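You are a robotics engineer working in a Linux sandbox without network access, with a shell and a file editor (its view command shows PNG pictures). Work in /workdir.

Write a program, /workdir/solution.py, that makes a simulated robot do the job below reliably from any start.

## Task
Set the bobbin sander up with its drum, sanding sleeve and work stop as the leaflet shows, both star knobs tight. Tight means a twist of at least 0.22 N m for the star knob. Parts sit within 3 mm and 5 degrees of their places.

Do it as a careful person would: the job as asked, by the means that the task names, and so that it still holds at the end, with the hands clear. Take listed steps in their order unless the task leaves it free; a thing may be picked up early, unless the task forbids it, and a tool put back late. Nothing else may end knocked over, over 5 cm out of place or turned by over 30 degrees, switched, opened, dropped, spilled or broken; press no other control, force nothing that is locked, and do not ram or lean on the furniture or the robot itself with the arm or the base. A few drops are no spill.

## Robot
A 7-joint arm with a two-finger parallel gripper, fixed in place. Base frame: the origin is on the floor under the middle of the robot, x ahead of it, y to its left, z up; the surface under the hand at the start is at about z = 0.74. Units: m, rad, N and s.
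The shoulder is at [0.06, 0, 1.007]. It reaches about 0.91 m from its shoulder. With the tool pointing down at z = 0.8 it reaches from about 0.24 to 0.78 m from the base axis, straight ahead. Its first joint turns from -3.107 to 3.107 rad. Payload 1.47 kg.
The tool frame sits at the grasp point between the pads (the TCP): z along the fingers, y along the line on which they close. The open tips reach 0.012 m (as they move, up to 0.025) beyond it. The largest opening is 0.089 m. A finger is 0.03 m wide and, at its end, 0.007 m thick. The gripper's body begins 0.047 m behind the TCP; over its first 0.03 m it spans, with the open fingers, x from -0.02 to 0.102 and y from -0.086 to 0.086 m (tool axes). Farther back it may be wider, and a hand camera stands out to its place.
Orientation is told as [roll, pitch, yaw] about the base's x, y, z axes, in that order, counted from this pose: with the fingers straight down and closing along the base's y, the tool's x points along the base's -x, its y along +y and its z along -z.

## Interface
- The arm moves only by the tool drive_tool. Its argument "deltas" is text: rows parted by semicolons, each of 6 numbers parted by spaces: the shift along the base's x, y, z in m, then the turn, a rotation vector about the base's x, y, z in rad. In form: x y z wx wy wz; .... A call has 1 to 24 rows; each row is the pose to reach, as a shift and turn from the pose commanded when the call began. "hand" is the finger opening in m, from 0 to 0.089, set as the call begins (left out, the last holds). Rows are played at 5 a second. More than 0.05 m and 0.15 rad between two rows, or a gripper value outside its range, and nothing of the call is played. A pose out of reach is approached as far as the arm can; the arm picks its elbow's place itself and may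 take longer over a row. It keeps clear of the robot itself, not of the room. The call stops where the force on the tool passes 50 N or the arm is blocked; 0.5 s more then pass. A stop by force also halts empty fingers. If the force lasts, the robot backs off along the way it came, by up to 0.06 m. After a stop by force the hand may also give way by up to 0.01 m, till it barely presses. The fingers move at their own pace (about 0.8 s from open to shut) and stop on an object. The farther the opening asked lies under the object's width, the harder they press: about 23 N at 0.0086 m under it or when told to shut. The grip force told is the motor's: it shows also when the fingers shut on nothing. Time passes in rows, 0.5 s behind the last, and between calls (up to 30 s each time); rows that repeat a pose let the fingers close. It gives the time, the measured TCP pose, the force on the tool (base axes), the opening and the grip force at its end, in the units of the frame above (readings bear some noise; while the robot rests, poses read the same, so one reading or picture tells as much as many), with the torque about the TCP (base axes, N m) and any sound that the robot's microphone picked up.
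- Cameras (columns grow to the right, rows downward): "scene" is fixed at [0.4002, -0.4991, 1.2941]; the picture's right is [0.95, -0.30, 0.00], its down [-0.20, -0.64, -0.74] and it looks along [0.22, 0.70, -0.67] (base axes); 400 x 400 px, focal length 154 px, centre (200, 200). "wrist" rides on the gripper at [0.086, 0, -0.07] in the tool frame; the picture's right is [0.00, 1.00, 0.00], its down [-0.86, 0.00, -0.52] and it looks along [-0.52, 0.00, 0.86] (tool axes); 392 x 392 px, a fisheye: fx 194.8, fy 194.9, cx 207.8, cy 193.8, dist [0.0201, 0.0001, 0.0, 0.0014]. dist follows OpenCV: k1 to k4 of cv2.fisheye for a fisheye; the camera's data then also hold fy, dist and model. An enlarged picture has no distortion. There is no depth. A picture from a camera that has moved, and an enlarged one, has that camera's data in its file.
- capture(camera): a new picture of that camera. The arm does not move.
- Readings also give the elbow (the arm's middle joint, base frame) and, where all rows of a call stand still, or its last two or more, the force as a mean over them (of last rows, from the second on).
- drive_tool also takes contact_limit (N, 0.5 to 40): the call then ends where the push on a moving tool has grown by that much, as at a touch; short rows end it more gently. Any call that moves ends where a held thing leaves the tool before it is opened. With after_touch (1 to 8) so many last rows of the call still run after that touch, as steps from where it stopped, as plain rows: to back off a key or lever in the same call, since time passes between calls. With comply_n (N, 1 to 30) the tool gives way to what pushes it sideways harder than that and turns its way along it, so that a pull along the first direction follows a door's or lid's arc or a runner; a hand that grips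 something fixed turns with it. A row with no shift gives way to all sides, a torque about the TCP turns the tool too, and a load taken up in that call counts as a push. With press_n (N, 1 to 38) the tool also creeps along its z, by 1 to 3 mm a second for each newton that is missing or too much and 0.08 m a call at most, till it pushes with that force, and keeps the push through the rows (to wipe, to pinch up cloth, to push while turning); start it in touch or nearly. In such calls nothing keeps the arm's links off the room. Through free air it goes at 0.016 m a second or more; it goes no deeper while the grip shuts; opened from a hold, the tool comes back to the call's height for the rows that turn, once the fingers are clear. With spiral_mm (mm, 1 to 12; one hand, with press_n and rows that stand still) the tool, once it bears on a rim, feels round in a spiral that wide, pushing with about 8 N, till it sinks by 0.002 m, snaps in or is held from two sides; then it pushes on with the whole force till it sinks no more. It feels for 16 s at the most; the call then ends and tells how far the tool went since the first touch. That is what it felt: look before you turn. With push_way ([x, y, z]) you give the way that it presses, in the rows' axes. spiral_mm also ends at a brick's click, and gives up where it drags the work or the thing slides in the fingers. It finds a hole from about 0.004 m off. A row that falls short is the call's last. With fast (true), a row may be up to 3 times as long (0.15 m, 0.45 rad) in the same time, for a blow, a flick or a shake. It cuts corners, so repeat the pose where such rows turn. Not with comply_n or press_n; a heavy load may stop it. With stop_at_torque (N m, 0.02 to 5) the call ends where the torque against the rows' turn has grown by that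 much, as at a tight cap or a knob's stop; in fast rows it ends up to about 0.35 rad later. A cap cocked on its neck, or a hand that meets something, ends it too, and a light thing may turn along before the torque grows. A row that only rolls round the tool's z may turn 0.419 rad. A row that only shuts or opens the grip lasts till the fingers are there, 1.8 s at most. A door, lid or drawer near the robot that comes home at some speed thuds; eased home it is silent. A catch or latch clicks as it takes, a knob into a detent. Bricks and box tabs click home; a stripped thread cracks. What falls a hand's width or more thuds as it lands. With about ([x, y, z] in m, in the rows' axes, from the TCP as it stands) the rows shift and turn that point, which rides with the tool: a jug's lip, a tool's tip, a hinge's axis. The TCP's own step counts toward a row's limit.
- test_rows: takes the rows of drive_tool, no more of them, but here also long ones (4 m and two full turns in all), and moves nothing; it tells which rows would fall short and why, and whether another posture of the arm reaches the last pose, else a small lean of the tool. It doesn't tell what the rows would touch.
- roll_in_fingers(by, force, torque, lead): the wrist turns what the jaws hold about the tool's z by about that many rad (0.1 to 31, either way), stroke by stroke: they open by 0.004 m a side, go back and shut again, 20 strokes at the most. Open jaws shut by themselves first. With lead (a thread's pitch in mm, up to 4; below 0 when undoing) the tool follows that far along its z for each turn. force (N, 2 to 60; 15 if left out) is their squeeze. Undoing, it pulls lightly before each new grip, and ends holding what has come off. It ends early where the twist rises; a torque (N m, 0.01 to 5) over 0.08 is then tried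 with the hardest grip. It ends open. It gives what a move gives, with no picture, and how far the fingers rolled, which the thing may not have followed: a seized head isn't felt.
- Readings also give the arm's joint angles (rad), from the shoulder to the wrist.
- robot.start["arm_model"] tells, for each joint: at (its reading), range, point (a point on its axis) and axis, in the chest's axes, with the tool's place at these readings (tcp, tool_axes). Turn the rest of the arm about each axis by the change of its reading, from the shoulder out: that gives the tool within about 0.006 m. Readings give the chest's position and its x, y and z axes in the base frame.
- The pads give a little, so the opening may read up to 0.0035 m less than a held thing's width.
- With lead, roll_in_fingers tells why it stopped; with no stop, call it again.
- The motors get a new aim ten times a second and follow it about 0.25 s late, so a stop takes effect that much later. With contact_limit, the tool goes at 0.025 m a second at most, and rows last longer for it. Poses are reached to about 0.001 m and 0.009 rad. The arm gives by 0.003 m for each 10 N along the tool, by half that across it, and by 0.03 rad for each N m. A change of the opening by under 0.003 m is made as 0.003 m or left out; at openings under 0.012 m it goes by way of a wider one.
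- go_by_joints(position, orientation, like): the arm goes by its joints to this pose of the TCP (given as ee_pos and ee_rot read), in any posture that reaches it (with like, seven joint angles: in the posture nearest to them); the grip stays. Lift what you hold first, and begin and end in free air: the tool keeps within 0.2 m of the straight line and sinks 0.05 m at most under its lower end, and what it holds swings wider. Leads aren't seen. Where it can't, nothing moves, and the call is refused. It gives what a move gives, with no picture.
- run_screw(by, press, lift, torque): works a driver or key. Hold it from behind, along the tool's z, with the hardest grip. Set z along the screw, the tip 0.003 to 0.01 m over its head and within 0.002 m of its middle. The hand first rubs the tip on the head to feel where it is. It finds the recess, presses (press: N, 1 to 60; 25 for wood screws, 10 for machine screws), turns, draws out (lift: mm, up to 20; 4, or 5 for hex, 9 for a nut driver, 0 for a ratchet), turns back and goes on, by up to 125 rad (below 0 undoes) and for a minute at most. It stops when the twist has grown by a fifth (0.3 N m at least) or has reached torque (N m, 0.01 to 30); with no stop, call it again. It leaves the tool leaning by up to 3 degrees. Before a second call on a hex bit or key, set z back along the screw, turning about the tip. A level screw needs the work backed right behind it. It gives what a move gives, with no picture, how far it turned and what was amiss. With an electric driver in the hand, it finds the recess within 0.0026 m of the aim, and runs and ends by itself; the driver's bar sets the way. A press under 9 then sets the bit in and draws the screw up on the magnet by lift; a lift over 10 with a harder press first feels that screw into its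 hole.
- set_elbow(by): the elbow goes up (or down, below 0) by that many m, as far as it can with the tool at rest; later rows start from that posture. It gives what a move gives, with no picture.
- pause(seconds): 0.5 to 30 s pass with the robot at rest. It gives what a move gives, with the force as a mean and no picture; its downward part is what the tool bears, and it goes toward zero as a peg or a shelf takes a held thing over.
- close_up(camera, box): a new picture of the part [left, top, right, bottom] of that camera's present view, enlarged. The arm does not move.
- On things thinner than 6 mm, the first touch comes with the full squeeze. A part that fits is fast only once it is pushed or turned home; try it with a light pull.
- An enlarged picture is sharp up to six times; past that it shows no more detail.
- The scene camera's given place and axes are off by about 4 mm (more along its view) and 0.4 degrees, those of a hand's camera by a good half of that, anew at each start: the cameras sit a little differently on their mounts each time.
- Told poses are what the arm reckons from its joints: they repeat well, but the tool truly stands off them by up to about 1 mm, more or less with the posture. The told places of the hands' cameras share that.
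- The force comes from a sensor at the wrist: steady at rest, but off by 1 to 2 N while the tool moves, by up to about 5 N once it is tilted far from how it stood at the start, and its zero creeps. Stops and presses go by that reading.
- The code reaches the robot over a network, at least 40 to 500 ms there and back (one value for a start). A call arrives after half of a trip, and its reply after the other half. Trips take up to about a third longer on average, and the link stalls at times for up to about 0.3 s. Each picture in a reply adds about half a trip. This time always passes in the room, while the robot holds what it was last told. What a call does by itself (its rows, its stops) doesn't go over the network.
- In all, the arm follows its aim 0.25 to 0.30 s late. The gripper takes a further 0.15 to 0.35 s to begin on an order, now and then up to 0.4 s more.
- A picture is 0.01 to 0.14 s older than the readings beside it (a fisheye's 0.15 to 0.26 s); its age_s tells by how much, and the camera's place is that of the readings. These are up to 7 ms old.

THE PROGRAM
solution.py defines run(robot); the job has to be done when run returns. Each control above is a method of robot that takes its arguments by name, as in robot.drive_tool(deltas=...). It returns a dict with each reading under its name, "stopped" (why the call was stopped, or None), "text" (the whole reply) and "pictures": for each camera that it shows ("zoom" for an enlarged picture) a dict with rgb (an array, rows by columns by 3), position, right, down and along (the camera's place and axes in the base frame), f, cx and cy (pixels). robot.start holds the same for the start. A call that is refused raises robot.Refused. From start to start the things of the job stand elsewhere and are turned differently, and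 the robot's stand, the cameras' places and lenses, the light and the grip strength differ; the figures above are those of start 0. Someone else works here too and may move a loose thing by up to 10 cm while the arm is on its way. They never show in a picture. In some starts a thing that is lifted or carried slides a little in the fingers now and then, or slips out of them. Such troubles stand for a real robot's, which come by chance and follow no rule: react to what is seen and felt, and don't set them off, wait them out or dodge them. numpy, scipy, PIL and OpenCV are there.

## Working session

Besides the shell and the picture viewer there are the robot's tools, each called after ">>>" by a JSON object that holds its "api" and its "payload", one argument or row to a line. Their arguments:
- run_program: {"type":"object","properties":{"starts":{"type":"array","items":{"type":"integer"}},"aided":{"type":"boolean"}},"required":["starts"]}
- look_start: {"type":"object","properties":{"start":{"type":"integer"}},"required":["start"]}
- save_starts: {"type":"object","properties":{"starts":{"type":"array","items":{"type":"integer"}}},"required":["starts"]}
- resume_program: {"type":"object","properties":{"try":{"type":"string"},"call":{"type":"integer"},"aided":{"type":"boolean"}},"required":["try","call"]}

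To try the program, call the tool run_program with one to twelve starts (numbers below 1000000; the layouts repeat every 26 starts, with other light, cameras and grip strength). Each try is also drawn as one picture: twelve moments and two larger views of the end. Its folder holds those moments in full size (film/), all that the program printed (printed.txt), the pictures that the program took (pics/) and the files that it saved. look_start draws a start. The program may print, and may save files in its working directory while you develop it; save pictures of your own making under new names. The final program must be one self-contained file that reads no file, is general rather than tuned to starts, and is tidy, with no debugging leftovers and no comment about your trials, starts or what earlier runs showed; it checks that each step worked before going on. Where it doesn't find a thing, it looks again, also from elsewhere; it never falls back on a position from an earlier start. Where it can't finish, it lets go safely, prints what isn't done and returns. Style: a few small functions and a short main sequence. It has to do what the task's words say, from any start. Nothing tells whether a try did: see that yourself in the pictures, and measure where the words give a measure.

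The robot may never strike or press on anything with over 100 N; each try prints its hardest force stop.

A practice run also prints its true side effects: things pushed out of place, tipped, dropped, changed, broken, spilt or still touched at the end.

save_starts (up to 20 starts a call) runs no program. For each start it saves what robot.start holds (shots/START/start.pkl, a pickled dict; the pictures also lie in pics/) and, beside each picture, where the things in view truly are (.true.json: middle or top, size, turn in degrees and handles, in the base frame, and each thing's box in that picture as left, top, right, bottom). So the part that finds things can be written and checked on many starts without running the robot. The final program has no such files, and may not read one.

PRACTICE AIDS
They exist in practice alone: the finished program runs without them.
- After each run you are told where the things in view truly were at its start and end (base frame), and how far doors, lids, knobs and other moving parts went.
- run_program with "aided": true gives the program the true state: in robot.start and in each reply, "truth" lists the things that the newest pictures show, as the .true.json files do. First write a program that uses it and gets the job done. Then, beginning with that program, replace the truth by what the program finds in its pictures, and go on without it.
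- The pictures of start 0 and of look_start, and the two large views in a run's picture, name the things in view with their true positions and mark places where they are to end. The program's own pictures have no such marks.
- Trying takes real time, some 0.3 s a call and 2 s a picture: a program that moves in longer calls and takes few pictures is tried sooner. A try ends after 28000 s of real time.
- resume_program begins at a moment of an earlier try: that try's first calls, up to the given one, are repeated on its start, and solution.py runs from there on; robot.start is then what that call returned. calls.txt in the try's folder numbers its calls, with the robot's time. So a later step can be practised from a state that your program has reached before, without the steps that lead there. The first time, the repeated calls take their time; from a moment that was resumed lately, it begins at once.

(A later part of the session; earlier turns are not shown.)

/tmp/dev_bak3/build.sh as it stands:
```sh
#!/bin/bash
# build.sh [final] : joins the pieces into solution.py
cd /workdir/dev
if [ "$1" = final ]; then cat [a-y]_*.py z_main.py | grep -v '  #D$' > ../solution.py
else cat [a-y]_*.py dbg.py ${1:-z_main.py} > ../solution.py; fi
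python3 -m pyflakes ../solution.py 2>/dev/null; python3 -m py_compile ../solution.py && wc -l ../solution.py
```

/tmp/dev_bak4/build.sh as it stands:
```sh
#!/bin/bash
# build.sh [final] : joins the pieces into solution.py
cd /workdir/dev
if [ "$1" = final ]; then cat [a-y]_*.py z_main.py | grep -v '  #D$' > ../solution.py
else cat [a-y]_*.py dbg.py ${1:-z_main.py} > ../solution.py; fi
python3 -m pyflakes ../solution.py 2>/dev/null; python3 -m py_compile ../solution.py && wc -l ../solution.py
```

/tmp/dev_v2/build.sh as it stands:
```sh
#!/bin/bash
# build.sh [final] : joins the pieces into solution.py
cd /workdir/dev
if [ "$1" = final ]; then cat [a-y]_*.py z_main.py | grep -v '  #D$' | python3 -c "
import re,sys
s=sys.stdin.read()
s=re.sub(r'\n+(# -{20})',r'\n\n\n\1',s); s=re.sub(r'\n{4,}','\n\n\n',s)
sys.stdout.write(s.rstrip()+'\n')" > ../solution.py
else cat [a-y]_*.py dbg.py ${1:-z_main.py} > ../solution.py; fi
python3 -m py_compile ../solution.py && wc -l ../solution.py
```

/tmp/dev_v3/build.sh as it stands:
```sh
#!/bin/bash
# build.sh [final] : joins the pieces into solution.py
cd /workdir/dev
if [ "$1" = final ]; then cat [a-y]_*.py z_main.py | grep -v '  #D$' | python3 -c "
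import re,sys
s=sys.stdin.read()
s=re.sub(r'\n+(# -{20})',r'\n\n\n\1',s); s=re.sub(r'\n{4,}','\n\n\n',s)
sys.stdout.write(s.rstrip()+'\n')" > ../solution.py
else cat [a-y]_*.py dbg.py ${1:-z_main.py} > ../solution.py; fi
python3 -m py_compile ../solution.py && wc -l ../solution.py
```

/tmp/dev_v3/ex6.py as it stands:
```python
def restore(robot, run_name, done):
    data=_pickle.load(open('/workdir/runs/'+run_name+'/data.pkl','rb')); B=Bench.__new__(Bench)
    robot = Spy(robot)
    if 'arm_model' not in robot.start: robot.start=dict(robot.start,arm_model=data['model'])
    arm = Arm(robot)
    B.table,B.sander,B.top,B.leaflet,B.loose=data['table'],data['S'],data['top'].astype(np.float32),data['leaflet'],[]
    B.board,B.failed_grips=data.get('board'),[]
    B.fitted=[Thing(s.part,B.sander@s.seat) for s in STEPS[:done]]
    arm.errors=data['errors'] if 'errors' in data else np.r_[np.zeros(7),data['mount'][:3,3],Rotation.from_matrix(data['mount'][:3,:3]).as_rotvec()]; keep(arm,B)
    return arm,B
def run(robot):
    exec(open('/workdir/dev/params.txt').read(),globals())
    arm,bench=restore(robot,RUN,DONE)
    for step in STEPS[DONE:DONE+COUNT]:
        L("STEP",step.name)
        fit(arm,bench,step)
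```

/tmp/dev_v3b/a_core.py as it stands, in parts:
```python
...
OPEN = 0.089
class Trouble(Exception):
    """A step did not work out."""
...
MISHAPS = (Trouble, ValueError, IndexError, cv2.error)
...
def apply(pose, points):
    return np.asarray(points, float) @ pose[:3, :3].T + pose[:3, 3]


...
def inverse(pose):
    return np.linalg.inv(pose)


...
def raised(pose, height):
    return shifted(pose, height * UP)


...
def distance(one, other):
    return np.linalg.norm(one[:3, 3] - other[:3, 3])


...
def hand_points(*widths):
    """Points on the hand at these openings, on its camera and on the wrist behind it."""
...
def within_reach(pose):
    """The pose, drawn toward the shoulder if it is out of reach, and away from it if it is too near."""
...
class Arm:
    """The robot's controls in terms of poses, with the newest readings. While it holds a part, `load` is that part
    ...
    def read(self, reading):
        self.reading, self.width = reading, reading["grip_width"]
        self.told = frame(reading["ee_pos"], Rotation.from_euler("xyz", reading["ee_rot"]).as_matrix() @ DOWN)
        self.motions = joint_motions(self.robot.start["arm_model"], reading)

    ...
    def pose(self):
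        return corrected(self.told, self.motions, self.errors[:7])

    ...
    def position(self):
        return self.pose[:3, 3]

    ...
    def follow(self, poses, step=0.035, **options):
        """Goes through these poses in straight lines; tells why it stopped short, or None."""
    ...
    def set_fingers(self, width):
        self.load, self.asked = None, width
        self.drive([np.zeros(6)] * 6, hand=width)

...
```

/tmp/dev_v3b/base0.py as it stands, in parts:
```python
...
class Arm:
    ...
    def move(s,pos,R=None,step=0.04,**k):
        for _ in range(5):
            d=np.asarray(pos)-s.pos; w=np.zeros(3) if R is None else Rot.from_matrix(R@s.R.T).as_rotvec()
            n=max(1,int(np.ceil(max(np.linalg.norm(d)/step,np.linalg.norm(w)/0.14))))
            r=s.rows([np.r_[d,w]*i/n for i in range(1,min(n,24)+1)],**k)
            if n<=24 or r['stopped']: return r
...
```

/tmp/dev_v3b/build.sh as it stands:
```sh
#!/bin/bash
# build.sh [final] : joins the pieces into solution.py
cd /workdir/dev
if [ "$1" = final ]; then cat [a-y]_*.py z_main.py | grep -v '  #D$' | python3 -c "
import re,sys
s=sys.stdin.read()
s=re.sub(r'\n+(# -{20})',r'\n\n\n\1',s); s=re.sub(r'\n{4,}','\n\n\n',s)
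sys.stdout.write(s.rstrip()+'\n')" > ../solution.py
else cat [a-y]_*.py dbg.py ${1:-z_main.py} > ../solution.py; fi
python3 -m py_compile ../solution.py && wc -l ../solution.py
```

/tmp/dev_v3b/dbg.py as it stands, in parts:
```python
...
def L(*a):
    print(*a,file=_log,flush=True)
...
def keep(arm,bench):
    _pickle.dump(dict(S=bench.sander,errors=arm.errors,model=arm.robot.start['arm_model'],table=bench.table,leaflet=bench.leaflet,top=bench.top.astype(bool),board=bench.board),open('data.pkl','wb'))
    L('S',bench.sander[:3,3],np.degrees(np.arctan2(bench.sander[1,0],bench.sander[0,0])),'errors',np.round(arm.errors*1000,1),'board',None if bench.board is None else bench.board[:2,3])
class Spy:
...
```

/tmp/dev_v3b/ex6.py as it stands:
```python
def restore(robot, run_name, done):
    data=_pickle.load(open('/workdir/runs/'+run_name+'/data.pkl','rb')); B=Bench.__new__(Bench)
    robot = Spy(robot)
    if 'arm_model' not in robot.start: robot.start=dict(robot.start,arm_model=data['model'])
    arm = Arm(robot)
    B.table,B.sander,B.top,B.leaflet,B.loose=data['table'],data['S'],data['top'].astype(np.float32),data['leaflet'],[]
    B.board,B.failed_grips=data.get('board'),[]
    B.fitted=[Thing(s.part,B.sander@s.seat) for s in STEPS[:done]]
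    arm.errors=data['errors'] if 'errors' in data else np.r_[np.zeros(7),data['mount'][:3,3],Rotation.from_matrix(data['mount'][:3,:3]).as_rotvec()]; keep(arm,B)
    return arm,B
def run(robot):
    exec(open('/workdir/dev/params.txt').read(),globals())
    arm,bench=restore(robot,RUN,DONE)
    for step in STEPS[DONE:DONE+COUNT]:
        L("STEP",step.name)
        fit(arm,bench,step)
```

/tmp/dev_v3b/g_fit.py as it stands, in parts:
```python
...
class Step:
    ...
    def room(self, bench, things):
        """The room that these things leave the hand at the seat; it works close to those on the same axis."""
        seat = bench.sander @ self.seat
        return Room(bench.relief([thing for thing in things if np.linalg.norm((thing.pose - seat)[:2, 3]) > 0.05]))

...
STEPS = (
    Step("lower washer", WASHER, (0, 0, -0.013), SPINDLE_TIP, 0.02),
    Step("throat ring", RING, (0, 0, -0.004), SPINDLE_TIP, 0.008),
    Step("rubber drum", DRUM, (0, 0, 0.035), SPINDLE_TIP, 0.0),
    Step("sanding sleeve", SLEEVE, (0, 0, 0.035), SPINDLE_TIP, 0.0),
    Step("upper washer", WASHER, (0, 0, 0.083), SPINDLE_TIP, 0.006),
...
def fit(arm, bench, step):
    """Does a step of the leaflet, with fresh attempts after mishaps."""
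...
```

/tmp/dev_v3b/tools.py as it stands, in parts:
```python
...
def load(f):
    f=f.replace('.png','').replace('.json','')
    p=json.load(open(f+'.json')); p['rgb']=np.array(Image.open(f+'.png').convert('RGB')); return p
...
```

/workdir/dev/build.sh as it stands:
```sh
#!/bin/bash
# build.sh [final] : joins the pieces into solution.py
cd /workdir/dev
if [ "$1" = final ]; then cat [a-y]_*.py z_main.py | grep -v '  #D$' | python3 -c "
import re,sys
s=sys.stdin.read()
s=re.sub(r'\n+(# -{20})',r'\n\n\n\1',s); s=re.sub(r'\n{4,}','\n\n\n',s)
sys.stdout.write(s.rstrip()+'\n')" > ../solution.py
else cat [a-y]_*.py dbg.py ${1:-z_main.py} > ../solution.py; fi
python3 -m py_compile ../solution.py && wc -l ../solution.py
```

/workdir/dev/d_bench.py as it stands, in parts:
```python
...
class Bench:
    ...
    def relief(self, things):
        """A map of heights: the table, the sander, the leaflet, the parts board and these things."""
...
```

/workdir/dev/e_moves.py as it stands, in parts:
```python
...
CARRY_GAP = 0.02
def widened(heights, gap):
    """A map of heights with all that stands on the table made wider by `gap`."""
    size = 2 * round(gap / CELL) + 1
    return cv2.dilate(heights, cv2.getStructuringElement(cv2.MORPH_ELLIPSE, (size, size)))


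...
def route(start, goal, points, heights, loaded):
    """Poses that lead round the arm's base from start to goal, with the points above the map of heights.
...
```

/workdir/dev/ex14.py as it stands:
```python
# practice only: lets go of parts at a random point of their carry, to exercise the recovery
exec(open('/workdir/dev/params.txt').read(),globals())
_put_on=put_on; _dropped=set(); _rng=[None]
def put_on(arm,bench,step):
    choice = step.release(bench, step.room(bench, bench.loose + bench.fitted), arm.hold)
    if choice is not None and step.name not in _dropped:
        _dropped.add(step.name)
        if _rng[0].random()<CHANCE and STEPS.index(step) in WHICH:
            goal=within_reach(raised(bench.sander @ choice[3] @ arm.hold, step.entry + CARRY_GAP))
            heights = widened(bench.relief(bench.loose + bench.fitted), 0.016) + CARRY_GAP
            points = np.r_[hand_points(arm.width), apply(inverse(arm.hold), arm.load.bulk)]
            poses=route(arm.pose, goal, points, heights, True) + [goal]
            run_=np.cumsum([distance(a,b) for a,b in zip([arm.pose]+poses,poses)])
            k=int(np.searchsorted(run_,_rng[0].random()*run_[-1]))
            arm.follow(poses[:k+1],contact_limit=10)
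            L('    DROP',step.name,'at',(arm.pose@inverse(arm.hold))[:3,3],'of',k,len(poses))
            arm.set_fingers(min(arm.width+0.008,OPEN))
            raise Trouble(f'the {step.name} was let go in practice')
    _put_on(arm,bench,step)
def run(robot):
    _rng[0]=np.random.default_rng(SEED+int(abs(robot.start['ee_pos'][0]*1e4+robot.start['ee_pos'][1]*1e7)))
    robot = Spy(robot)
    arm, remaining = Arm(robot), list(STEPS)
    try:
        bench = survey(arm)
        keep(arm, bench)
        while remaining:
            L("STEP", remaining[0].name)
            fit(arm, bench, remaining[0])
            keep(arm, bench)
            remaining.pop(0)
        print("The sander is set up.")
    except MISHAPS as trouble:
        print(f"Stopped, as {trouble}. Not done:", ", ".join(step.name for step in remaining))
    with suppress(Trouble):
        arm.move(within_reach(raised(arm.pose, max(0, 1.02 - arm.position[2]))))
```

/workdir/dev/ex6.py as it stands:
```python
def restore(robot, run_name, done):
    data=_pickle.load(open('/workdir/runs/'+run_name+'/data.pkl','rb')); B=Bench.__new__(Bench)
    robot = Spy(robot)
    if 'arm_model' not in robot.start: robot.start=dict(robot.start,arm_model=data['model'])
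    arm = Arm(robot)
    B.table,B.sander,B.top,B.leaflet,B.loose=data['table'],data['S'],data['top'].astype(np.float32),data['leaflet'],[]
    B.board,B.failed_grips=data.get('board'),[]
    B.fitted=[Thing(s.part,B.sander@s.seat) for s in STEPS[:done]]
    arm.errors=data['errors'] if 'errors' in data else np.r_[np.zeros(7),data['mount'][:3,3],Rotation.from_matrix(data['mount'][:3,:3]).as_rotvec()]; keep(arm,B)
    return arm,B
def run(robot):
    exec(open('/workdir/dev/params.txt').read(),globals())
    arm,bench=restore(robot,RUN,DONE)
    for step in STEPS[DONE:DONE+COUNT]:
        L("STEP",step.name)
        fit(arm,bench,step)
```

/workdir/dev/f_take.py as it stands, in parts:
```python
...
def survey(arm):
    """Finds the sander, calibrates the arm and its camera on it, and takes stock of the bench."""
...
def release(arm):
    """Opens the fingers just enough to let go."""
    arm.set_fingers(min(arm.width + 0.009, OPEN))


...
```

```bash
cd /workdir; cut -c1-200 /tmp/a_new.txt | grep -v "^\[" ; grep -n "DROP" runs/054_start2[23467]/log.txt | grep work; for s in 22 23 24 26 27; do grep -n "hand=0.046\|0.046" runs/054_start$s/calls.txt | head -3 | cut -c1-200; done; head -5 runs/054_start22/calls.txt
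```

```text
miss sanding sleeve 054_start20 29 [0.573, -0.07, 0.785] 0 [-0.033 -0.331  0.019]
miss drum washer 054_start20 33 [0.442, 0.551, 0.765] 0 [-0.163  0.29  -0.001]
FALSE work stop 054_start20 33 [0.491 0.495 0.751] 1.0 in sander [-0.113  0.234 -0.015] -1 [(np.float64(1.0), np.float64(0.67), 0.62)]
miss drum washer 054_start20 37 [0.494, 0.622, 0.765] 0 [-0.111  0.361 -0.001]
miss drum washer 054_start20 37 [0.442, 0.551, 0.765] 0 [-0.163  0.29  -0.001]
miss throat ring 054_start20 63 [0.552, 0.528, 0.766] 0 [-0.053  0.267  0.   ]
FALSE work stop 054_start20 67 [0.485 0.502 0.751] 1.0 in sander [-0.119  0.241 -0.015] -1 [(np.float64(1.0), np.float64(0.54), 0.75)]
miss drum washer 054_start20 99 [0.418, 0.566, 0.765] 0 [-0.187  0.306 -0.001]
miss drum washer 054_start20 368 [0.413, 0.443, 0.743] 0 [-0.192  0.183 -0.023]
miss drum washer 054_start20 372 [0.413, 0.443, 0.743] 0 [-0.192  0.183 -0.023]
miss work stop 054_start20 524 [0.458, -0.048, 0.751] 0 [-0.148 -0.309 -0.015]
FALSE drum washer 054_start21 33 [0.579 0.355 0.743] 1.0 in sander [ 0.024  0.245 -0.023] -1 [(np.float64(1.0), np.float64(0.69), 0.7)]
miss drum washer 054_start21 33 [0.579, 0.341, 0.765] 0 [ 0.024  0.23  -0.001]
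miss throat ring 054_start21 124 [0.624, 0.267, 0.764] 27 [ 0.069  0.156 -0.002]
miss throat ring 054_start21 134 [0.624, 0.267, 0.764] 27 [ 0.069  0.156 -0.002]
FALSE rubber drum 054_start21 227 [ 0.564 -0.036  0.785] 1.0 in sander [ 0.01  -0.147  0.019] 1 [(np.float64(1.0), np.float64(0.68), 0.62)]
miss work stop 054_start21 232 [0.452, -0.117, 0.751] 0 [-0.103 -0.227 -0.015]
miss star knob 054_start21 269 [0.471, -0.315, 0.753] 0 [-0.084 -0.425 -0.013]
FALSE drum washer 054_start21 371 [0.585 0.277 0.773] 1.0 in sander [0.03  0.166 0.007] 3 [(np.float64(1.0), np.float64(0.69), 0.71)]
miss drum washer 054_start21 371 [0.588, 0.299, 0.752] 20 [ 0.033  0.188 -0.014]
miss throat ring 054_start22 69 [0.509, 0.295, 0.766] 0 [-0.047  0.235  0.   ]
miss throat ring 054_start22 97 [0.555, 0.078, 0.77] 0 [-0.     0.018  0.004]
FALSE drum washer 054_start22 105 [ 0.471 -0.038  0.769] 1.0 in sander [-0.084 -0.098  0.003] 0 [(np.float64(1.0), np.float64(0.62), 0.54)]
miss throat ring 054_start22 105 [0.555, 0.078, 0.77] 0 [-0.     0.018  0.004]
miss throat ring 054_start22 109 [0.555, 0.078, 0.77] 0 [-0.     0.018  0.004]
miss throat ring 054_start22 117 [0.555, 0.078, 0.77] 0 [-0.     0.018  0.004]
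miss work stop 054_start22 380 [0.64, -0.161, 0.751] 0 [ 0.085 -0.221 -0.015]
TILT 054_start22 577 [ 0.644 -0.169  0.751] [0.641, -0.157, 0.759] 90 [(np.float64(1.0), np.float64(0.84), 0.57)]
TILT 054_start22 642 [ 0.644 -0.169  0.751] [0.641, -0.157, 0.759] 90 [(np.float64(1.0), np.float64(0.85), 0.56)]
miss work stop 054_start23 64 [0.722, -0.229, 0.751] 0 [ 0.117 -0.289 -0.015]
miss work stop 054_start23 89 [0.722, -0.229, 0.751] 0 [ 0.117 -0.289 -0.015]
miss work stop 054_start23 142 [0.722, -0.229, 0.751] 0 [ 0.117 -0.289 -0.015]
miss work stop 054_start23 180 [0.722, -0.229, 0.751] 0 [ 0.117 -0.289 -0.015]
miss work stop 054_start23 255 [0.722, -0.229, 0.751] 0 [ 0.117 -0.289 -0.015]
miss work stop 054_start23 283 [0.722, -0.229, 0.751] 0 [ 0.117 -0.289 -0.015]
miss work stop 054_start23 357 [0.722, -0.229, 0.751] 0 [ 0.117 -0.289 -0.015]
miss work stop 054_start23 382 [0.722, -0.229, 0.751] 0 [ 0.117 -0.289 -0.015]
miss work stop 054_start23 412 [0.722, -0.229, 0.751] 0 [ 0.117 -0.289 -0.015]
miss work stop 054_start23 490 [0.722, -0.229, 0.751] 0 [ 0.117 -0.289 -0.015]
miss work stop 054_start23 516 [0.645, 0.008, 0.777] 0 [ 0.04  -0.052  0.011]
miss work stop 054_start23 530 [0.645, 0.008, 0.777] 0 [ 0.04  -0.052  0.011]
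miss work stop 054_start23 556 [0.648, 0.011, 0.777] 0 [ 0.043 -0.049  0.011]
miss work stop 054_start23 586 [0.649, 0.012, 0.777] 0 [ 0.044 -0.048  0.011]
miss work stop 054_start23 604 [0.654, 0.016, 0.777] 0 [ 0.049 -0.044  0.011]
miss work stop 054_start23 632 [0.658, 0.028, 0.777] 0 [ 0.053 -0.032  0.011]
miss work stop 054_start23 651 [0.658, 0.028, 0.777] 0 [ 0.053 -0.032  0.011]
miss work stop 054_start23 659 [0.658, 0.028, 0.777] 0 [ 0.053 -0.032  0.011]
miss work stop 054_start23 664 [0.658, 0.028, 0.777] 0 [ 0.053 -0.032  0.011]
miss work stop 054_start23 1068 [0.658, 0.028, 0.777] 0 [ 0.053 -0.032  0.011]
miss drum washer 054_start24 37 [0.503, 0.572, 0.765] 0 [-0.051  0.361 -0.001]
miss star knob 054_start24 253 [0.354, -0.011, 0.753] 0 [-0.201 -0.221 -0.013]
miss work stop 054_start24 466 [0.525, 0.266, 0.777] 0 [-0.029  0.055  0.011]
miss work stop 054_start25 29 [0.512, -0.359, 0.751] 0 [-0.094 -0.321 -0.015]
FALSE drum washer 054_start25 33 [0.502 0.315 0.745] 1.0 in sander [-0.102  0.353 -0.021] -1 [(np.float64(1.0), np.float64(0.82), 0.78)]
miss drum washer 054_start25 33 [0.507, 0.294, 0.765] 0 [-0.097  0.332 -0.001]
miss throat ring 054_start25 64 [0.58, 0.217, 0.766] 0 [-0.024  0.255  0.   ]
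miss throat ring 054_start25 68 [0.58, 0.217, 0.766] 0 [-0.024  0.255  0.   ]
miss throat ring 054_start25 105 [0.58, 0.217, 0.766] 0 [-0.024  0.255  0.   ]
FALSE drum washer 054_start25 130 [ 0.519 -0.029  0.769] 1.0 in sander [-0.086  0.009  0.003] 0 [(np.float64(1.0), np.float64(0.83), 0.56)]
miss throat ring 054_start25 130 [0.519, -0.031, 0.77] 0 [-0.086  0.007  0.004]
miss work stop 054_start25 226 [0.512, -0.359, 0.751] 0 [-0.094 -0.321 -0.015]
miss drum washer 054_start25 284 [0.534, -0.003, 0.769] 0 [-0.071  0.035  0.003]
miss drum washer 054_start25 293 [0.534, -0.003, 0.769] 0 [-0.071  0.035  0.003]
miss work stop 054_start26 29 [0.4, -0.166, 0.751] 0 [-0.155 -0.277 -0.015]
miss throat ring 054_start26 201 [0.588, 0.301, 0.755] 14 [ 0.033  0.19  -0.011]
miss sanding sleeve 054_start26 319 [0.612, -0.161, 0.785] 0 [ 0.057 -0.272  0.019]
miss work stop 054_start26 319 [0.4, -0.166, 0.751] 0 [-0.155 -0.277 -0.015]
miss star knob 054_start26 477 [0.544, -0.136, 0.758] 90 [-0.011 -0.247 -0.008]
miss work stop 054_start26 610 [0.4, -0.166, 0.751] 0 [-0.155 -0.277 -0.015]
miss work stop 054_start26 650 [0.584, 0.284, 0.772] 169 [0.029 0.173 0.006]
miss work stop 054_start26 654 [0.584, 0.284, 0.772] 169 [0.029 0.173 0.006]
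miss work stop 054_start26 660 [0.584, 0.284, 0.772] 169 [0.029 0.173 0.006]
miss work stop 054_start26 669 [0.584, 0.284, 0.772] 169 [0.029 0.173 0.006]
miss work stop 054_start26 683 [0.584, 0.284, 0.772] 169 [0.029 0.173 0.006]
miss work stop 054_start27 188 [0.766, 0.398, 0.751] 0 [ 0.168 -0.222 -0.015]
miss work stop 054_start27 592 [0.358, 0.331, 0.759] 90 [-0.168  0.02  -0.007]
miss work stop 054_start27 619 [0.358, 0.331, 0.759] 90 [-0.168  0.02  -0.007]
miss work stop 054_start27 655 [0.358, 0.331, 0.759] 90 [-0.168  0.02  -0.007]
runs/054_start22/log.txt:833:    DROP work stop at [ 0.6395 -0.1619  0.808 ] of 0 24
runs/054_start23/log.txt:758:    DROP work stop at [ 0.6547 -0.007   0.8827] of 14 29
runs/054_start24/log.txt:671:    DROP work stop at [0.522  0.2895 0.8484] of 22 25
runs/054_start26/log.txt:977:    DROP work stop at [0.5546 0.2121 0.8583] of 32 34
runs/054_start27/log.txt:893:    DROP work stop at [0.4025 0.3468 0.8725] of 18 26
1 3.5 s go_by_joints
2 4.6 s pause
3 5.6 s pause
4 5.7 s capture
5 8.0 s drive_tool
```

```bash
cd /workdir; sed -n 550p runs/054_start22/calls.txt; echo "RUN='054_start22';DONE=6;COUNT=1" > dev/params.txt; dev/build.sh ex6.py
```

```text
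550 1111.9 s pause
1598 ../solution.py
```

>>> {"api": "resume_program", "payload": {
  "try": "054_start22",
  "call": 553,
  "aided": true
}}

```text
start 22: the program ran to its end; ended at 1177 s after 40 calls; force stops 0; side effects: none; picture: runs/055_start22/film.png
truly, at the start (base frame, m): drum washer middle [0.422, 0.356, 0.765], turned -101.0 degrees; throat ring middle [0.509, 0.295, 0.766], turned -101.0 degrees; rubber drum middle [0.628, -0.391, 0.785], turned 170.0 degrees; sanding sleeve middle [0.375, -0.071, 0.785], turned -162.0 degrees; drum washer middle [0.406, 0.269, 0.765], turned -101.0 degrees; work stop middle [0.64, -0.161, 0.751], turned 95.0 degrees; star knob middle [0.616, -0.301, 0.753], turned 85.0 degrees; star knob middle [0.307, -0.201, 0.753], turned -178.0 degrees; parts board middle [0.467, 0.302, 0.753], turned -101.0 degrees
truly, at the end (base frame, m): drum washer middle [0.555, 0.06, 0.849], turned -119.0 degrees; throat ring middle [0.555, 0.06, 0.762], turned -92.0 degrees; sanding sleeve middle [0.555, 0.06, 0.801], turned -153.0 degrees; work stop middle [0.554, 0.16, 0.777], turned 90.0 degrees; star knob middle [0.538, -0.148, 0.753], turned 45.0 degrees; star knob middle [0.555, 0.06, 0.865], turned -157.0 degrees; parts board middle [0.467, 0.302, 0.753], turned -100.0 degrees; leaflet middle [0.841, 0.154, 0.873], turned -90.0 degrees
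```

```bash
cd /workdir; grep -v "^  #" runs/055_start22/log.txt | grep -v "spot star" | cut -c1-190 | head -60;  echo "RUN='054_start27';DONE=6;COUNT=1" > dev/params.txt
```

```text
S [0.5554 0.0597 0.766 ] -0.06700542159359815 errors [ 0.  -0.3  1.6  0.  -1.   0.5  0.1  1.5  0.1  1.3 -3.5  0.2  0.8] board [0.4675 0.3023]
STEP work stop
    spot work stop [ 0.6429 -0.1651  0.751 ] 1.0 0.7 0.68
    spot work stop [ 0.6457 -0.1718  0.759 ] 0.0 0.5 0.54
    hold work stop 0.0 [ 0.6016 -0.2783  0.7727  0.3222  0.7    -0.0001] (0.058,) 0.247
    spot work stop [ 0.6425 -0.1655  0.7508] 1.0 0.77 0.91
    spot work stop [ 0.6377 -0.1595  0.759 ] -0.0 0.67 0.46
    close work stop @12 [ 0.6424 -0.1661  0.751 ] q=0.94 tilt=[ 0. -0.] | true [0.642, -0.165, 0.751] tilt 0 yaw 92.0 err=[ 0.4 -1.1  0. ]
    hold work stop 0.0 [ 0.6014 -0.28    0.7727  0.307   0.7    -0.    ] (0.058,) 0.248
    between work stop @18 [ 0.6425 -0.1662  0.751 ] q=0.89 tilt=[0.1 0. ] | true [0.642, -0.165, 0.751] tilt 0 yaw 92.0 err=[ 0.5 -1.2  0. ]
    held work stop @27 [0.557  0.1596 0.8332] q=0.95 tilt=[0.3 0.2] off=[ 1. -1. -1.] rot=[0.1 0.4 0.1] | true [0.557, 0.16, 0.834] tilt 0 yaw 90.0 err=[-0.  -0.4 -0.8]
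    line_up 2.26 0.012 [-0.4829 -0.0562  0.4126]
    held work stop @31 [0.5545 0.1594 0.8228] q=0.94 tilt=[0.4 0.1] off=[-0.3 -0.2  0.2] rot=[ 0.1  0.1 -0. ] | true [0.555, 0.16, 0.823] tilt 0 yaw 90.0 err=[-0.5 -0.6 -0.2]
    line_up 0.16 0.007 [-0.6146 -0.403   0.5012]
    left 0.7 try 0 [0.6, 1.6, 1.5]
    lowered work stop @34 [0.5542 0.1592 0.7772] q=0.00 tilt=[ 0.  -0.1] | true [0.554, 0.16, 0.778] tilt 0 yaw 90.0 err=[ 0.2 -0.8 -0.8]
    check work stop @40 [0.5531 0.1591 0.7747] q=0.95 tilt=[0.1 0.1] off=[-2.6 -0.7 -2.9] rot=[-0.1  0.1  0.3] | true [0.554, 0.16, 0.777] tilt 0 yaw 90.0 err=[-0.9 -0.9 -2.3]
    colour 1.0
```

>>> {"api": "resume_program", "payload": {
  "try": "054_start27",
  "call": 584,
  "aided": true
}}

```text
start 27: the program ran to its end; ended at 1398 s after 90 calls; force stops 0; side effects: none; picture: runs/056_start27/film.png
truly, at the start (base frame, m): drum washer middle [0.192, 0.592, 0.765], turned -35.0 degrees; throat ring middle [0.284, 0.647, 0.766], turned -35.0 degrees; rubber drum middle [0.709, 0.283, 0.785], turned -36.0 degrees; sanding sleeve middle [0.769, 0.203, 0.785], turned 159.0 degrees; drum washer middle [0.265, 0.542, 0.765], turned -35.0 degrees; work stop middle [0.766, 0.398, 0.751], turned -126.0 degrees; star knob middle [0.659, 0.096, 0.753], turned 6.0 degrees; star knob middle [0.634, 0.173, 0.753], turned 115.0 degrees
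truly, at the end (base frame, m): drum washer middle [0.192, 0.592, 0.765], turned -35.0 degrees; throat ring middle [0.491, 0.435, 0.762], turned 11.0 degrees; rubber drum middle [0.491, 0.435, 0.801], turned -150.0 degrees; sanding sleeve middle [0.755, 0.14, 0.785], turned -179.0 degrees; drum washer middle [0.492, 0.435, 0.753], turned -46.0 degrees; work stop middle [0.42, 0.506, 0.777], turned -45.0 degrees; star knob middle [0.66, 0.097, 0.753], turned 6.0 degrees; star knob middle [0.634, 0.173, 0.753], turned 115.0 degrees; parts board middle [0.259, 0.612, 0.753], turned -35.0 degrees; leaflet middle [0.647, 0.719, 0.873], turned -47.0 degrees
Trying again, as the work stop needs another hold.
```

```bash
cd /workdir; cat > dev/ex15.py <<'EOF'
# practice only: lets go of one step's part several times at random points of its carry
exec(open('/workdir/dev/params.txt').read(),globals())
_put_on=put_on; _dropped={}; _rng=[None]
def put_on(arm,bench,step):
    choice = step.release(bench, step.room(bench, bench.loose + bench.fitted), arm.hold)
    if choice is not None and STEPS.index(step) in WHICH and _dropped.get(step.name,0)<TIMES:
        _dropped[step.name]=_dropped.get(step.name,0)+1
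        goal=within_reach(raised(bench.sander @ choice[3] @ arm.hold, step.entry + CARRY_GAP))
        heights = widened(bench.relief(bench.loose + bench.fitted), 0.016) + CARRY_GAP
        points = np.r_[hand_points(arm.width), apply(inverse(arm.hold), arm.load.bulk)]
        poses=route(arm.pose, goal, points, heights, True) + [goal]
        run_=np.cumsum([distance(a,b) for a,b in zip([arm.pose]+poses,poses)])
        k=int(np.searchsorted(run_,_rng[0].random()*run_[-1]*(0.4+0.2*_dropped[step.name] if _dropped[step.name]<3 else 1)))
        arm.follow(poses[:k+1],contact_limit=10)
        L('    DROP',step.name,'at',(arm.pose@inverse(arm.hold))[:3,3],'of',k,len(poses))
        arm.set_fingers(min(arm.width+0.008,OPEN))
        raise Trouble(f'the {step.name} was let go in practice')
    _put_on(arm,bench,step)
def run(robot):
    _rng[0]=np.random.default_rng(SEED+int(abs(robot.start['ee_pos'][0]*1e4+robot.start['ee_pos'][1]*1e7)))
    robot = Spy(robot)
    arm, remaining = Arm(robot), [STEPS[i] for i in DO]
    try:
        bench = survey(arm)
        keep(arm, bench)
        while remaining:
            L("STEP", remaining[0].name)
            fit(arm, bench, remaining[0])
            keep(arm, bench)
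            remaining.pop(0)
        print("The sander is set up.")
    except MISHAPS as trouble:
        print(f"Stopped, as {trouble}. Not done:", ", ".join(step.name for step in remaining))
    with suppress(Trouble):
        arm.move(within_reach(raised(arm.pose, max(0, 1.02 - arm.position[2]))))
EOF
echo "SEED=2;TIMES=4;WHICH=[6];DO=[0,1,2,3,4,6]" > dev/params.txt; dev/build.sh ex15.py
```

```text
1617 ../solution.py
```

>>> {"api": "run_program", "payload": {
  "starts": [20,22,23,24,26,27],
  "aided": true
}}

```text
start 20: the program ran to its end; ended at 1201 s after 620 calls; force stops 0; side effects: none; picture: runs/057_start20/film.png
truly, at the start (base frame, m): drum washer middle [0.494, 0.622, 0.765], turned -126.0 degrees; throat ring middle [0.546, 0.529, 0.766], turned -126.0 degrees; rubber drum middle [0.431, 0.088, 0.785], turned -143.0 degrees; sanding sleeve middle [0.573, -0.07, 0.785], turned 66.0 degrees; drum washer middle [0.442, 0.551, 0.765], turned -126.0 degrees; work stop middle [0.458, -0.048, 0.751], turned 11.0 degrees; star knob middle [0.768, -0.075, 0.753], turned 24.0 degrees; star knob middle [0.528, -0.22, 0.753], turned 72.0 degrees
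truly, at the end (base frame, m): 
Trying again, as the arm stopped on its way: it fell short.
Trying again, as the arm stopped on its way: it fell short.
Trying again, as the sanding sleeve is not seen in the fingers.
Trying again, as the work stop was let go in practice.
Trying again, as the work stop had to be drawn clear.
Trying again, as the work stop was let go in practice.
Trying again, as the work stop was let go in practice.
Trying again, as the work stop had to be drawn clear.
Trying again, as the work stop had to be drawn clear.
Trying again, as the work stop was let go in practice.
Trying again, as the work stop had to be drawn clear.
Trying again, as the work stop had to be drawn clear.
Trying again, as the work stop had to be drawn clear.
The sander is set up.

start 22: the program ran to its end; ended at 772 s after 458 calls; force stops 0; side effects: none; picture: runs/057_start22/film.png
truly, at the start (base frame, m): drum washer middle [0.422, 0.356, 0.765], turned -101.0 degrees; throat ring middle [0.509, 0.295, 0.766], turned -101.0 degrees; rubber drum middle [0.628, -0.391, 0.785], turned 170.0 degrees; sanding sleeve middle [0.375, -0.071, 0.785], turned -162.0 degrees; drum washer middle [0.406, 0.269, 0.765], turned -101.0 degrees; work stop middle [0.64, -0.161, 0.751], turned 95.0 degrees; star knob middle [0.616, -0.301, 0.753], turned 85.0 degrees; star knob middle [0.307, -0.201, 0.753], turned -178.0 degrees; parts board middle [0.467, 0.302, 0.753], turned -101.0 degrees
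truly, at the end (base frame, m): drum washer middle [0.555, 0.06, 0.849], turned -119.0 degrees; throat ring middle [0.555, 0.06, 0.762], turned -121.0 degrees; sanding sleeve middle [0.554, 0.06, 0.801], turned -149.0 degrees; drum washer middle [0.555, 0.06, 0.753], turned -144.0 degrees; work stop middle [0.554, 0.16, 0.777], turned 90.0 degrees; star knob middle [0.616, -0.301, 0.753], turned 85.0 degrees; star knob middle [0.307, -0.201, 0.753], turned -178.0 degrees; parts board middle [0.467, 0.302, 0.753], turned -101.0 degrees; leaflet middle [0.841, 0.154, 0.873], turned -90.0 degrees
Trying again, as the work stop was let go in practice.
Trying again, as the work stop needs another hold.
Trying again, as the work stop was let go in practice.
Trying again, as the work stop was let go in practice.
Trying again, as the work stop was let go in practice.
The sander is set up.

start 23: the program ran to its end; ended at 1489 s after 801 calls; force stops 0; side effects: none; picture: runs/057_start23/film.png
truly, at the start (base frame, m): drum washer middle [0.437, 0.356, 0.765], turned -93.0 degrees; throat ring middle [0.532, 0.307, 0.766], turned -93.0 degrees; rubber drum middle [0.424, -0.128, 0.785], turned -177.0 degrees; sanding sleeve middle [0.769, -0.312, 0.785], turned -119.0 degrees; drum washer middle [0.433, 0.268, 0.765], turned -93.0 degrees; work stop middle [0.722, -0.229, 0.751], turned 93.0 degrees; star knob middle [0.542, -0.281, 0.753], turned 15.0 degrees; star knob middle [0.592, -0.118, 0.753], turned 160.0 degrees
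truly, at the end (base frame, m): drum washer middle [0.605, 0.061, 0.849], turned -128.0 degrees; throat ring middle [0.605, 0.06, 0.762], turned -142.0 degrees; rubber drum middle [0.605, 0.061, 0.801], turned -158.0 degrees; sanding sleeve middle [0.605, 0.061, 0.801], turned -111.0 degrees; work stop middle [0.627, 0.108, 0.777], turned 79.0 degrees; star knob middle [0.542, -0.281, 0.753], turned 15.0 degrees; star knob middle [0.592, -0.118, 0.753], turned 160.0 degrees; leaflet middle [0.829, 0.113, 0.873], turned -94.0 degrees; parts board middle [0.489, 0.309, 0.753], turned -93.0 degrees
Trying again, as the work stop was let go in practice.
Trying again, as the work stop was let go in practice.
Trying again, as the work stop had to be drawn clear.
Trying again, as the work stop had to be drawn clear.
Trying again, as the work stop had to be drawn clear.
Trying again, as the work stop had to be drawn clear.
Trying again, as the work stop had to be drawn clear.
Trying again, as the work stop had to be drawn clear.
Trying again, as the work stop had to be drawn clear.
Trying again, as the work stop had to be drawn clear.
Trying again, as the work stop had to be drawn clear.
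Trying again, as the work stop had to be drawn clear.
Trying again, as the work stop had to be drawn clear.
Trying again, as the work stop had to be drawn clear.
Trying again, as the work stop had to be drawn clear.
Trying again, as the work stop had to be drawn clear.
Trying again, as the work stop had to be drawn clear.
Trying again, as the work stop had to be drawn clear.
Trying again, as the work stop had to be drawn clear.
Trying again, as the work stop had to be drawn clear.
Stopped, as the work stop could not be fitted. Not done: work stop

start 24: the program ran to its end; ended at 697 s after 400 calls; force stops 0; side effects: none; picture: runs/057_start24/film.png
truly, at the start (base frame, m): drum washer middle [0.503, 0.572, 0.765], turned -117.0 degrees; throat ring middle [0.57, 0.49, 0.766], turned -117.0 degrees; rubber drum middle [0.723, -0.108, 0.785], turned 111.0 degrees; sanding sleeve middle [0.473, -0.001, 0.785], turned 54.0 degrees; drum washer middle [0.463, 0.494, 0.765], turned -117.0 degrees; work stop middle [0.363, 0.179, 0.751], turned 15.0 degrees; star knob middle [0.602, -0.121, 0.753], turned 152.0 degrees; star knob middle [0.354, -0.011, 0.753], turned 40.0 degrees
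truly, at the end (base frame, m): 
Trying again, as the work stop was let go in practice.
Trying again, as the work stop was let go in practice.
Trying again, as the work stop was let go in practice.
Trying again, as the work stop was let go in practice.
The sander is set up.

start 26: the program ran to its end; ended at 1520 s after 881 calls; force stops 0; side effects: none; picture: runs/057_start26/film.png
truly, at the start (base frame, m): drum washer middle [0.473, 0.403, 0.765], turned -76.0 degrees; throat ring middle [0.578, 0.384, 0.766], turned -76.0 degrees; rubber drum middle [0.727, -0.179, 0.785], turned 9.0 degrees; sanding sleeve middle [0.584, -0.315, 0.785], turned -165.0 degrees; drum washer middle [0.495, 0.317, 0.765], turned -76.0 degrees; work stop middle [0.4, -0.166, 0.751], turned -55.0 degrees; star knob middle [0.384, -0.321, 0.753], turned -101.0 degrees; star knob middle [0.514, -0.067, 0.753], turned 74.0 degrees
truly, at the end (base frame, m): drum washer middle [0.555, 0.11, 0.849], turned -127.0 degrees; throat ring middle [0.555, 0.11, 0.762], turned -119.0 degrees; sanding sleeve middle [0.556, 0.11, 0.801], turned -115.0 degrees; work stop middle [0.469, -0.189, 0.759], turned -51.0 degrees; star knob middle [0.384, -0.321, 0.753], turned -101.0 degrees; star knob middle [0.514, -0.067, 0.753], turned 74.0 degrees
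Trying again, as the work stop was let go in practice.
Trying again, as the work stop had to be drawn clear.
Trying again, as the work stop had to be drawn clear.
Trying again, as the work stop had to be drawn clear.
Trying again, as the work stop had to be drawn clear.
Trying again, as the work stop had to be drawn clear.
Trying again, as the work stop had to be drawn clear.
Trying again, as the work stop had to be drawn clear.
Trying again, as the work stop had to be drawn clear.
Trying again, as the work stop had to be drawn clear.
Trying again, as the work stop had to be drawn clear.
Trying again, as the work stop had to be drawn clear.
Trying again, as the work stop had to be drawn clear.
Trying again, as the work stop had to be drawn clear.
Trying again, as the work stop had to be drawn clear.
Trying again, as the work stop had to be drawn clear.
Trying again, as the work stop had to be drawn clear.
Trying again, as the work stop had to be drawn clear.
Trying again, as the work stop had to be drawn clear.
Trying again, as the work stop had to be drawn clear.
Stopped, as the work stop could not be fitted. Not done: work stop

start 27: the program ran to its end; ended at 1025 s after 509 calls; force stops 0; side effects: none; picture: runs/057_start27/film.png
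truly, at the start (base frame, m): drum washer middle [0.192, 0.592, 0.765], turned -35.0 degrees; throat ring middle [0.284, 0.647, 0.766], turned -35.0 degrees; rubber drum middle [0.709, 0.283, 0.785], turned -36.0 degrees; sanding sleeve middle [0.769, 0.203, 0.785], turned 159.0 degrees; drum washer middle [0.265, 0.542, 0.765], turned -35.0 degrees; work stop middle [0.766, 0.398, 0.751], turned -126.0 degrees; star knob middle [0.659, 0.096, 0.753], turned 6.0 degrees; star knob middle [0.634, 0.173, 0.753], turned 115.0 degrees
truly, at the end (base frame, m): drum washer middle [0.491, 0.435, 0.849], turned -80.0 degrees; throat ring middle [0.491, 0.435, 0.762], turned -18.0 degrees; sanding sleeve middle [0.492, 0.435, 0.801], turned -174.0 degrees; drum washer middle [0.491, 0.435, 0.753], turned -40.0 degrees; work stop middle [0.421, 0.506, 0.777], turned -45.0 degrees; star knob middle [0.659, 0.096, 0.753], turned 6.0 degrees; star knob middle [0.634, 0.173, 0.753], turned 115.0 degrees; parts board middle [0.259, 0.612, 0.753], turned -35.0 degrees; leaflet middle [0.647, 0.719, 0.873], turned -47.0 degrees
Trying again, as the work stop needs another hold.
Trying again, as the arm stopped on its way: it fell short.
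Trying again, as the work stop slipped out of the fingers.
Trying again, as the work stop slipped out of the fingers.
Trying again, as the work stop was let go in practice.
Trying again, as the work stop slipped out of the fingers.
The sander is set up.
```

```bash
cd /workdir; for s in 26 23; do echo == $s; awk '/STEP work/{f=1} f' runs/057_start$s/log.txt | grep -E "DROP|close|unseen|between|drag|hold|TROUBLE" | cut -c1-200 | head -48; done
```

```text
== 26
    hold work stop 0.0 [ 0.3758 -0.4623  0.7727  1.0739  0.7     0.    ] (0.058,) 0.39
  #345 close_up
    close work stop @345 [ 0.3992 -0.1656  0.751 ] q=0.79 tilt=[-0.  0.] | true [0.4, -0.166, 0.751] tilt 0 yaw -55.0 err=[-0.8  0.4  0. ]
    hold work stop 0.0 [ 0.3754 -0.4646  0.7727  1.0763  0.7     0.0001] (0.058,) 0.39
  #351 close_up
    between work stop @351 [ 0.3995 -0.1655  0.751 ] q=0.83 tilt=[0. 0.] | true [0.4, -0.166, 0.751] tilt 0 yaw -55.0 err=[-0.5  0.5  0. ]
    DROP work stop at [ 0.4341 -0.1353  0.7976] of 4 34
TROUBLE the work stop was let go in practice
  #369 close_up
  #373 close_up
  #382 close_up
    close work stop @382 [ 0.4236 -0.1293  0.759 ] q=0.85 tilt=[-23.7  52.2] | true [0.425, -0.129, 0.759] tilt 90 yaw 120.0 err=[-1.4 -0.3  0. ]
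    drag [ 0.3859 -0.3417  0.8023  0.0799  0.      0.    ] [ 0.0124 -0.0273  0.    ]
TROUBLE the work stop had to be drawn clear
  #401 close_up
  #405 close_up
  #411 close_up
    close work stop @411 [ 0.4349 -0.1511  0.759 ] q=0.85 tilt=[-22.   52.9] | true [0.436, -0.152, 0.759] tilt 90 yaw -67.0 err=[-1.1  0.9  0. ]
    drag [ 0.4042 -0.3832  0.8023 -0.1404  0.      0.    ] [ 0.0115 -0.0277  0.    ]
TROUBLE the work stop had to be drawn clear
  #428 close_up
  #433 close_up
  #438 close_up
    close work stop @438 [ 0.4477 -0.1752  0.759 ] q=0.89 tilt=[-27.   50.5] | true [0.449, -0.175, 0.759] tilt 90 yaw 117.0 err=[-1.3 -0.2  0. ]
    drag [ 0.4255 -0.4244  0.8023 -0.0992  0.      0.    ] [ 0.0141 -0.0265  0.    ]
TROUBLE the work stop had to be drawn clear
  #455 close_up
  #460 close_up
  #465 close_up
    close work stop @465 [ 0.4618 -0.1986  0.759 ] q=0.89 tilt=[-29.5  49.1] | true [0.463, -0.199, 0.759] tilt 90 yaw -59.0 err=[-1.2  0.4  0. ]
    drag [ 0.4482 -0.459   0.8023 -0.0646  0.      0.    ] [-0.0154  0.0257 -0.    ]
TROUBLE the work stop had to be drawn clear
  #482 close_up
  #487 close_up
  #492 close_up
    close work stop @492 [ 0.4482 -0.1757  0.759 ] q=0.82 tilt=[-29.6  49.1] | true [0.449, -0.176, 0.759] tilt 90 yaw -73.0 err=[-0.8  0.3  0. ]
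    drag [ 0.4261 -0.425   0.8023 -0.0986  0.      0.    ] [ 0.0155 -0.0257 -0.    ]
TROUBLE the work stop had to be drawn clear
  #509 close_up
  #513 close_up
  #519 close_up
    close work stop @519 [ 0.4615 -0.1969  0.759 ] q=0.88 tilt=[-34.   46.1] | true [0.463, -0.197, 0.759] tilt 90 yaw -54.0 err=[-1.5  0.1  0. ]
    drag [ 0.4472 -0.4558  0.8023 -0.0678  0.      0.    ] [-0.0178  0.0241 -0.    ]
TROUBLE the work stop had to be drawn clear
  #536 close_up
  #541 close_up
  #546 close_up
    close work stop @546 [ 0.4473 -0.1756  0.759 ] q=0.82 tilt=[-34.9  45.5] | true [0.448, -0.176, 0.759] tilt 90 yaw 127.0 err=[-0.7  0.4  0. ]
== 23
    hold work stop 0.0 [ 0.6962 -0.337   0.7727  0.3861  0.7     0.0001] (0.058,) 0.152
  #255 close_up
    close work stop @255 [ 0.7208 -0.2303  0.751 ] q=0.88 tilt=[ 0. -0.] | true [0.722, -0.229, 0.751] tilt 0 yaw 93.0 err=[-1.2 -1.3  0. ]
    hold work stop 0.0 [ 0.6956 -0.3377  0.7727  0.393   0.6998 -0.0001] (0.058,) 0.152
  #261 close_up
    between work stop @261 [ 0.7204 -0.2306  0.7511] q=0.86 tilt=[0.1 0. ] | true [0.722, -0.229, 0.751] tilt 0 yaw 93.0 err=[-1.6 -1.6  0.1]
    DROP work stop at [ 0.6602 -0.0358  0.8457] of 12 29
TROUBLE the work stop was let go in practice
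  #275 close_up
  #280 close_up
    hold work stop 0.0 [ 0.6004 -0.0906  0.7987  0.2621  0.7    -0.    ] (0.058,) 0.255
  #289 close_up
    close work stop @289 [ 0.6579 -0.0554  0.777 ] q=0.96 tilt=[-0. -0.] | true [0.659, -0.055, 0.777] tilt 0 yaw 100.0 err=[-1.1 -0.4  0. ]
    hold work stop 0.0 [ 0.5962 -0.0944  0.7988  0.2691  0.7007  0.0001] (0.058,) 0.259
  #295 close_up
    between work stop @295 [ 0.6578 -0.0556  0.777 ] q=0.95 tilt=[-0.  0.] | true [0.659, -0.055, 0.777] tilt 0 yaw 100.0 err=[-1.2 -0.6  0. ]
    DROP work stop at [0.6227 0.1159 0.8975] of 11 16
TROUBLE the work stop was let go in practice
  #310 close_up
  #314 close_up
    hold work stop NONE
  #319 close_up
    close work stop @319 [0.6272 0.1033 0.7759] q=0.98 tilt=[-0.4 -0.2] | true [0.628, 0.105, 0.777] tilt 0 yaw 77.0 err=[-0.8 -1.7 -1.1]
    hold work stop NONE
    drag [ 0.5707  0.1952  0.8146 -0.9806  0.95    0.    ] [-0.0212  0.0212  0.    ]
TROUBLE the work stop had to be drawn clear
  #339 close_up
  #343 close_up
    hold work stop NONE
  #348 close_up
    close work stop @348 [0.6275 0.1065 0.7757] q=0.97 tilt=[-0.1 -0.6] | true [0.627, 0.108, 0.777] tilt 0 yaw 78.0 err=[ 0.5 -1.5 -1.3]
    hold work stop NONE
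    drag [ 0.5755  0.1904  0.8158 -0.9758  0.7     0.    ] [-0.026  0.015  0.   ]
TROUBLE the work stop had to be drawn clear
  #367 close_up
  #371 close_up
    hold work stop NONE
  #376 close_up
    close work stop @376 [0.6276 0.1066 0.7758] q=0.99 tilt=[ 0.1 -0.5] | true [0.627, 0.108, 0.777] tilt 0 yaw 78.0 err=[ 0.6 -1.4 -1.2]
    hold work stop NONE
    drag [ 0.5756  0.1906  0.8161 -0.9759  0.7     0.    ] [-0.026  0.015  0.   ]
TROUBLE the work stop had to be drawn clear
  #394 close_up
  #398 close_up
    hold work stop NONE
  #403 close_up
    close work stop @403 [0.6276 0.1067 0.7758] q=0.98 tilt=[ 0.1 -0.6] | true [0.627, 0.108, 0.777] tilt 0 yaw 78.0 err=[ 0.6 -1.3 -1.2]
    hold work stop NONE
```

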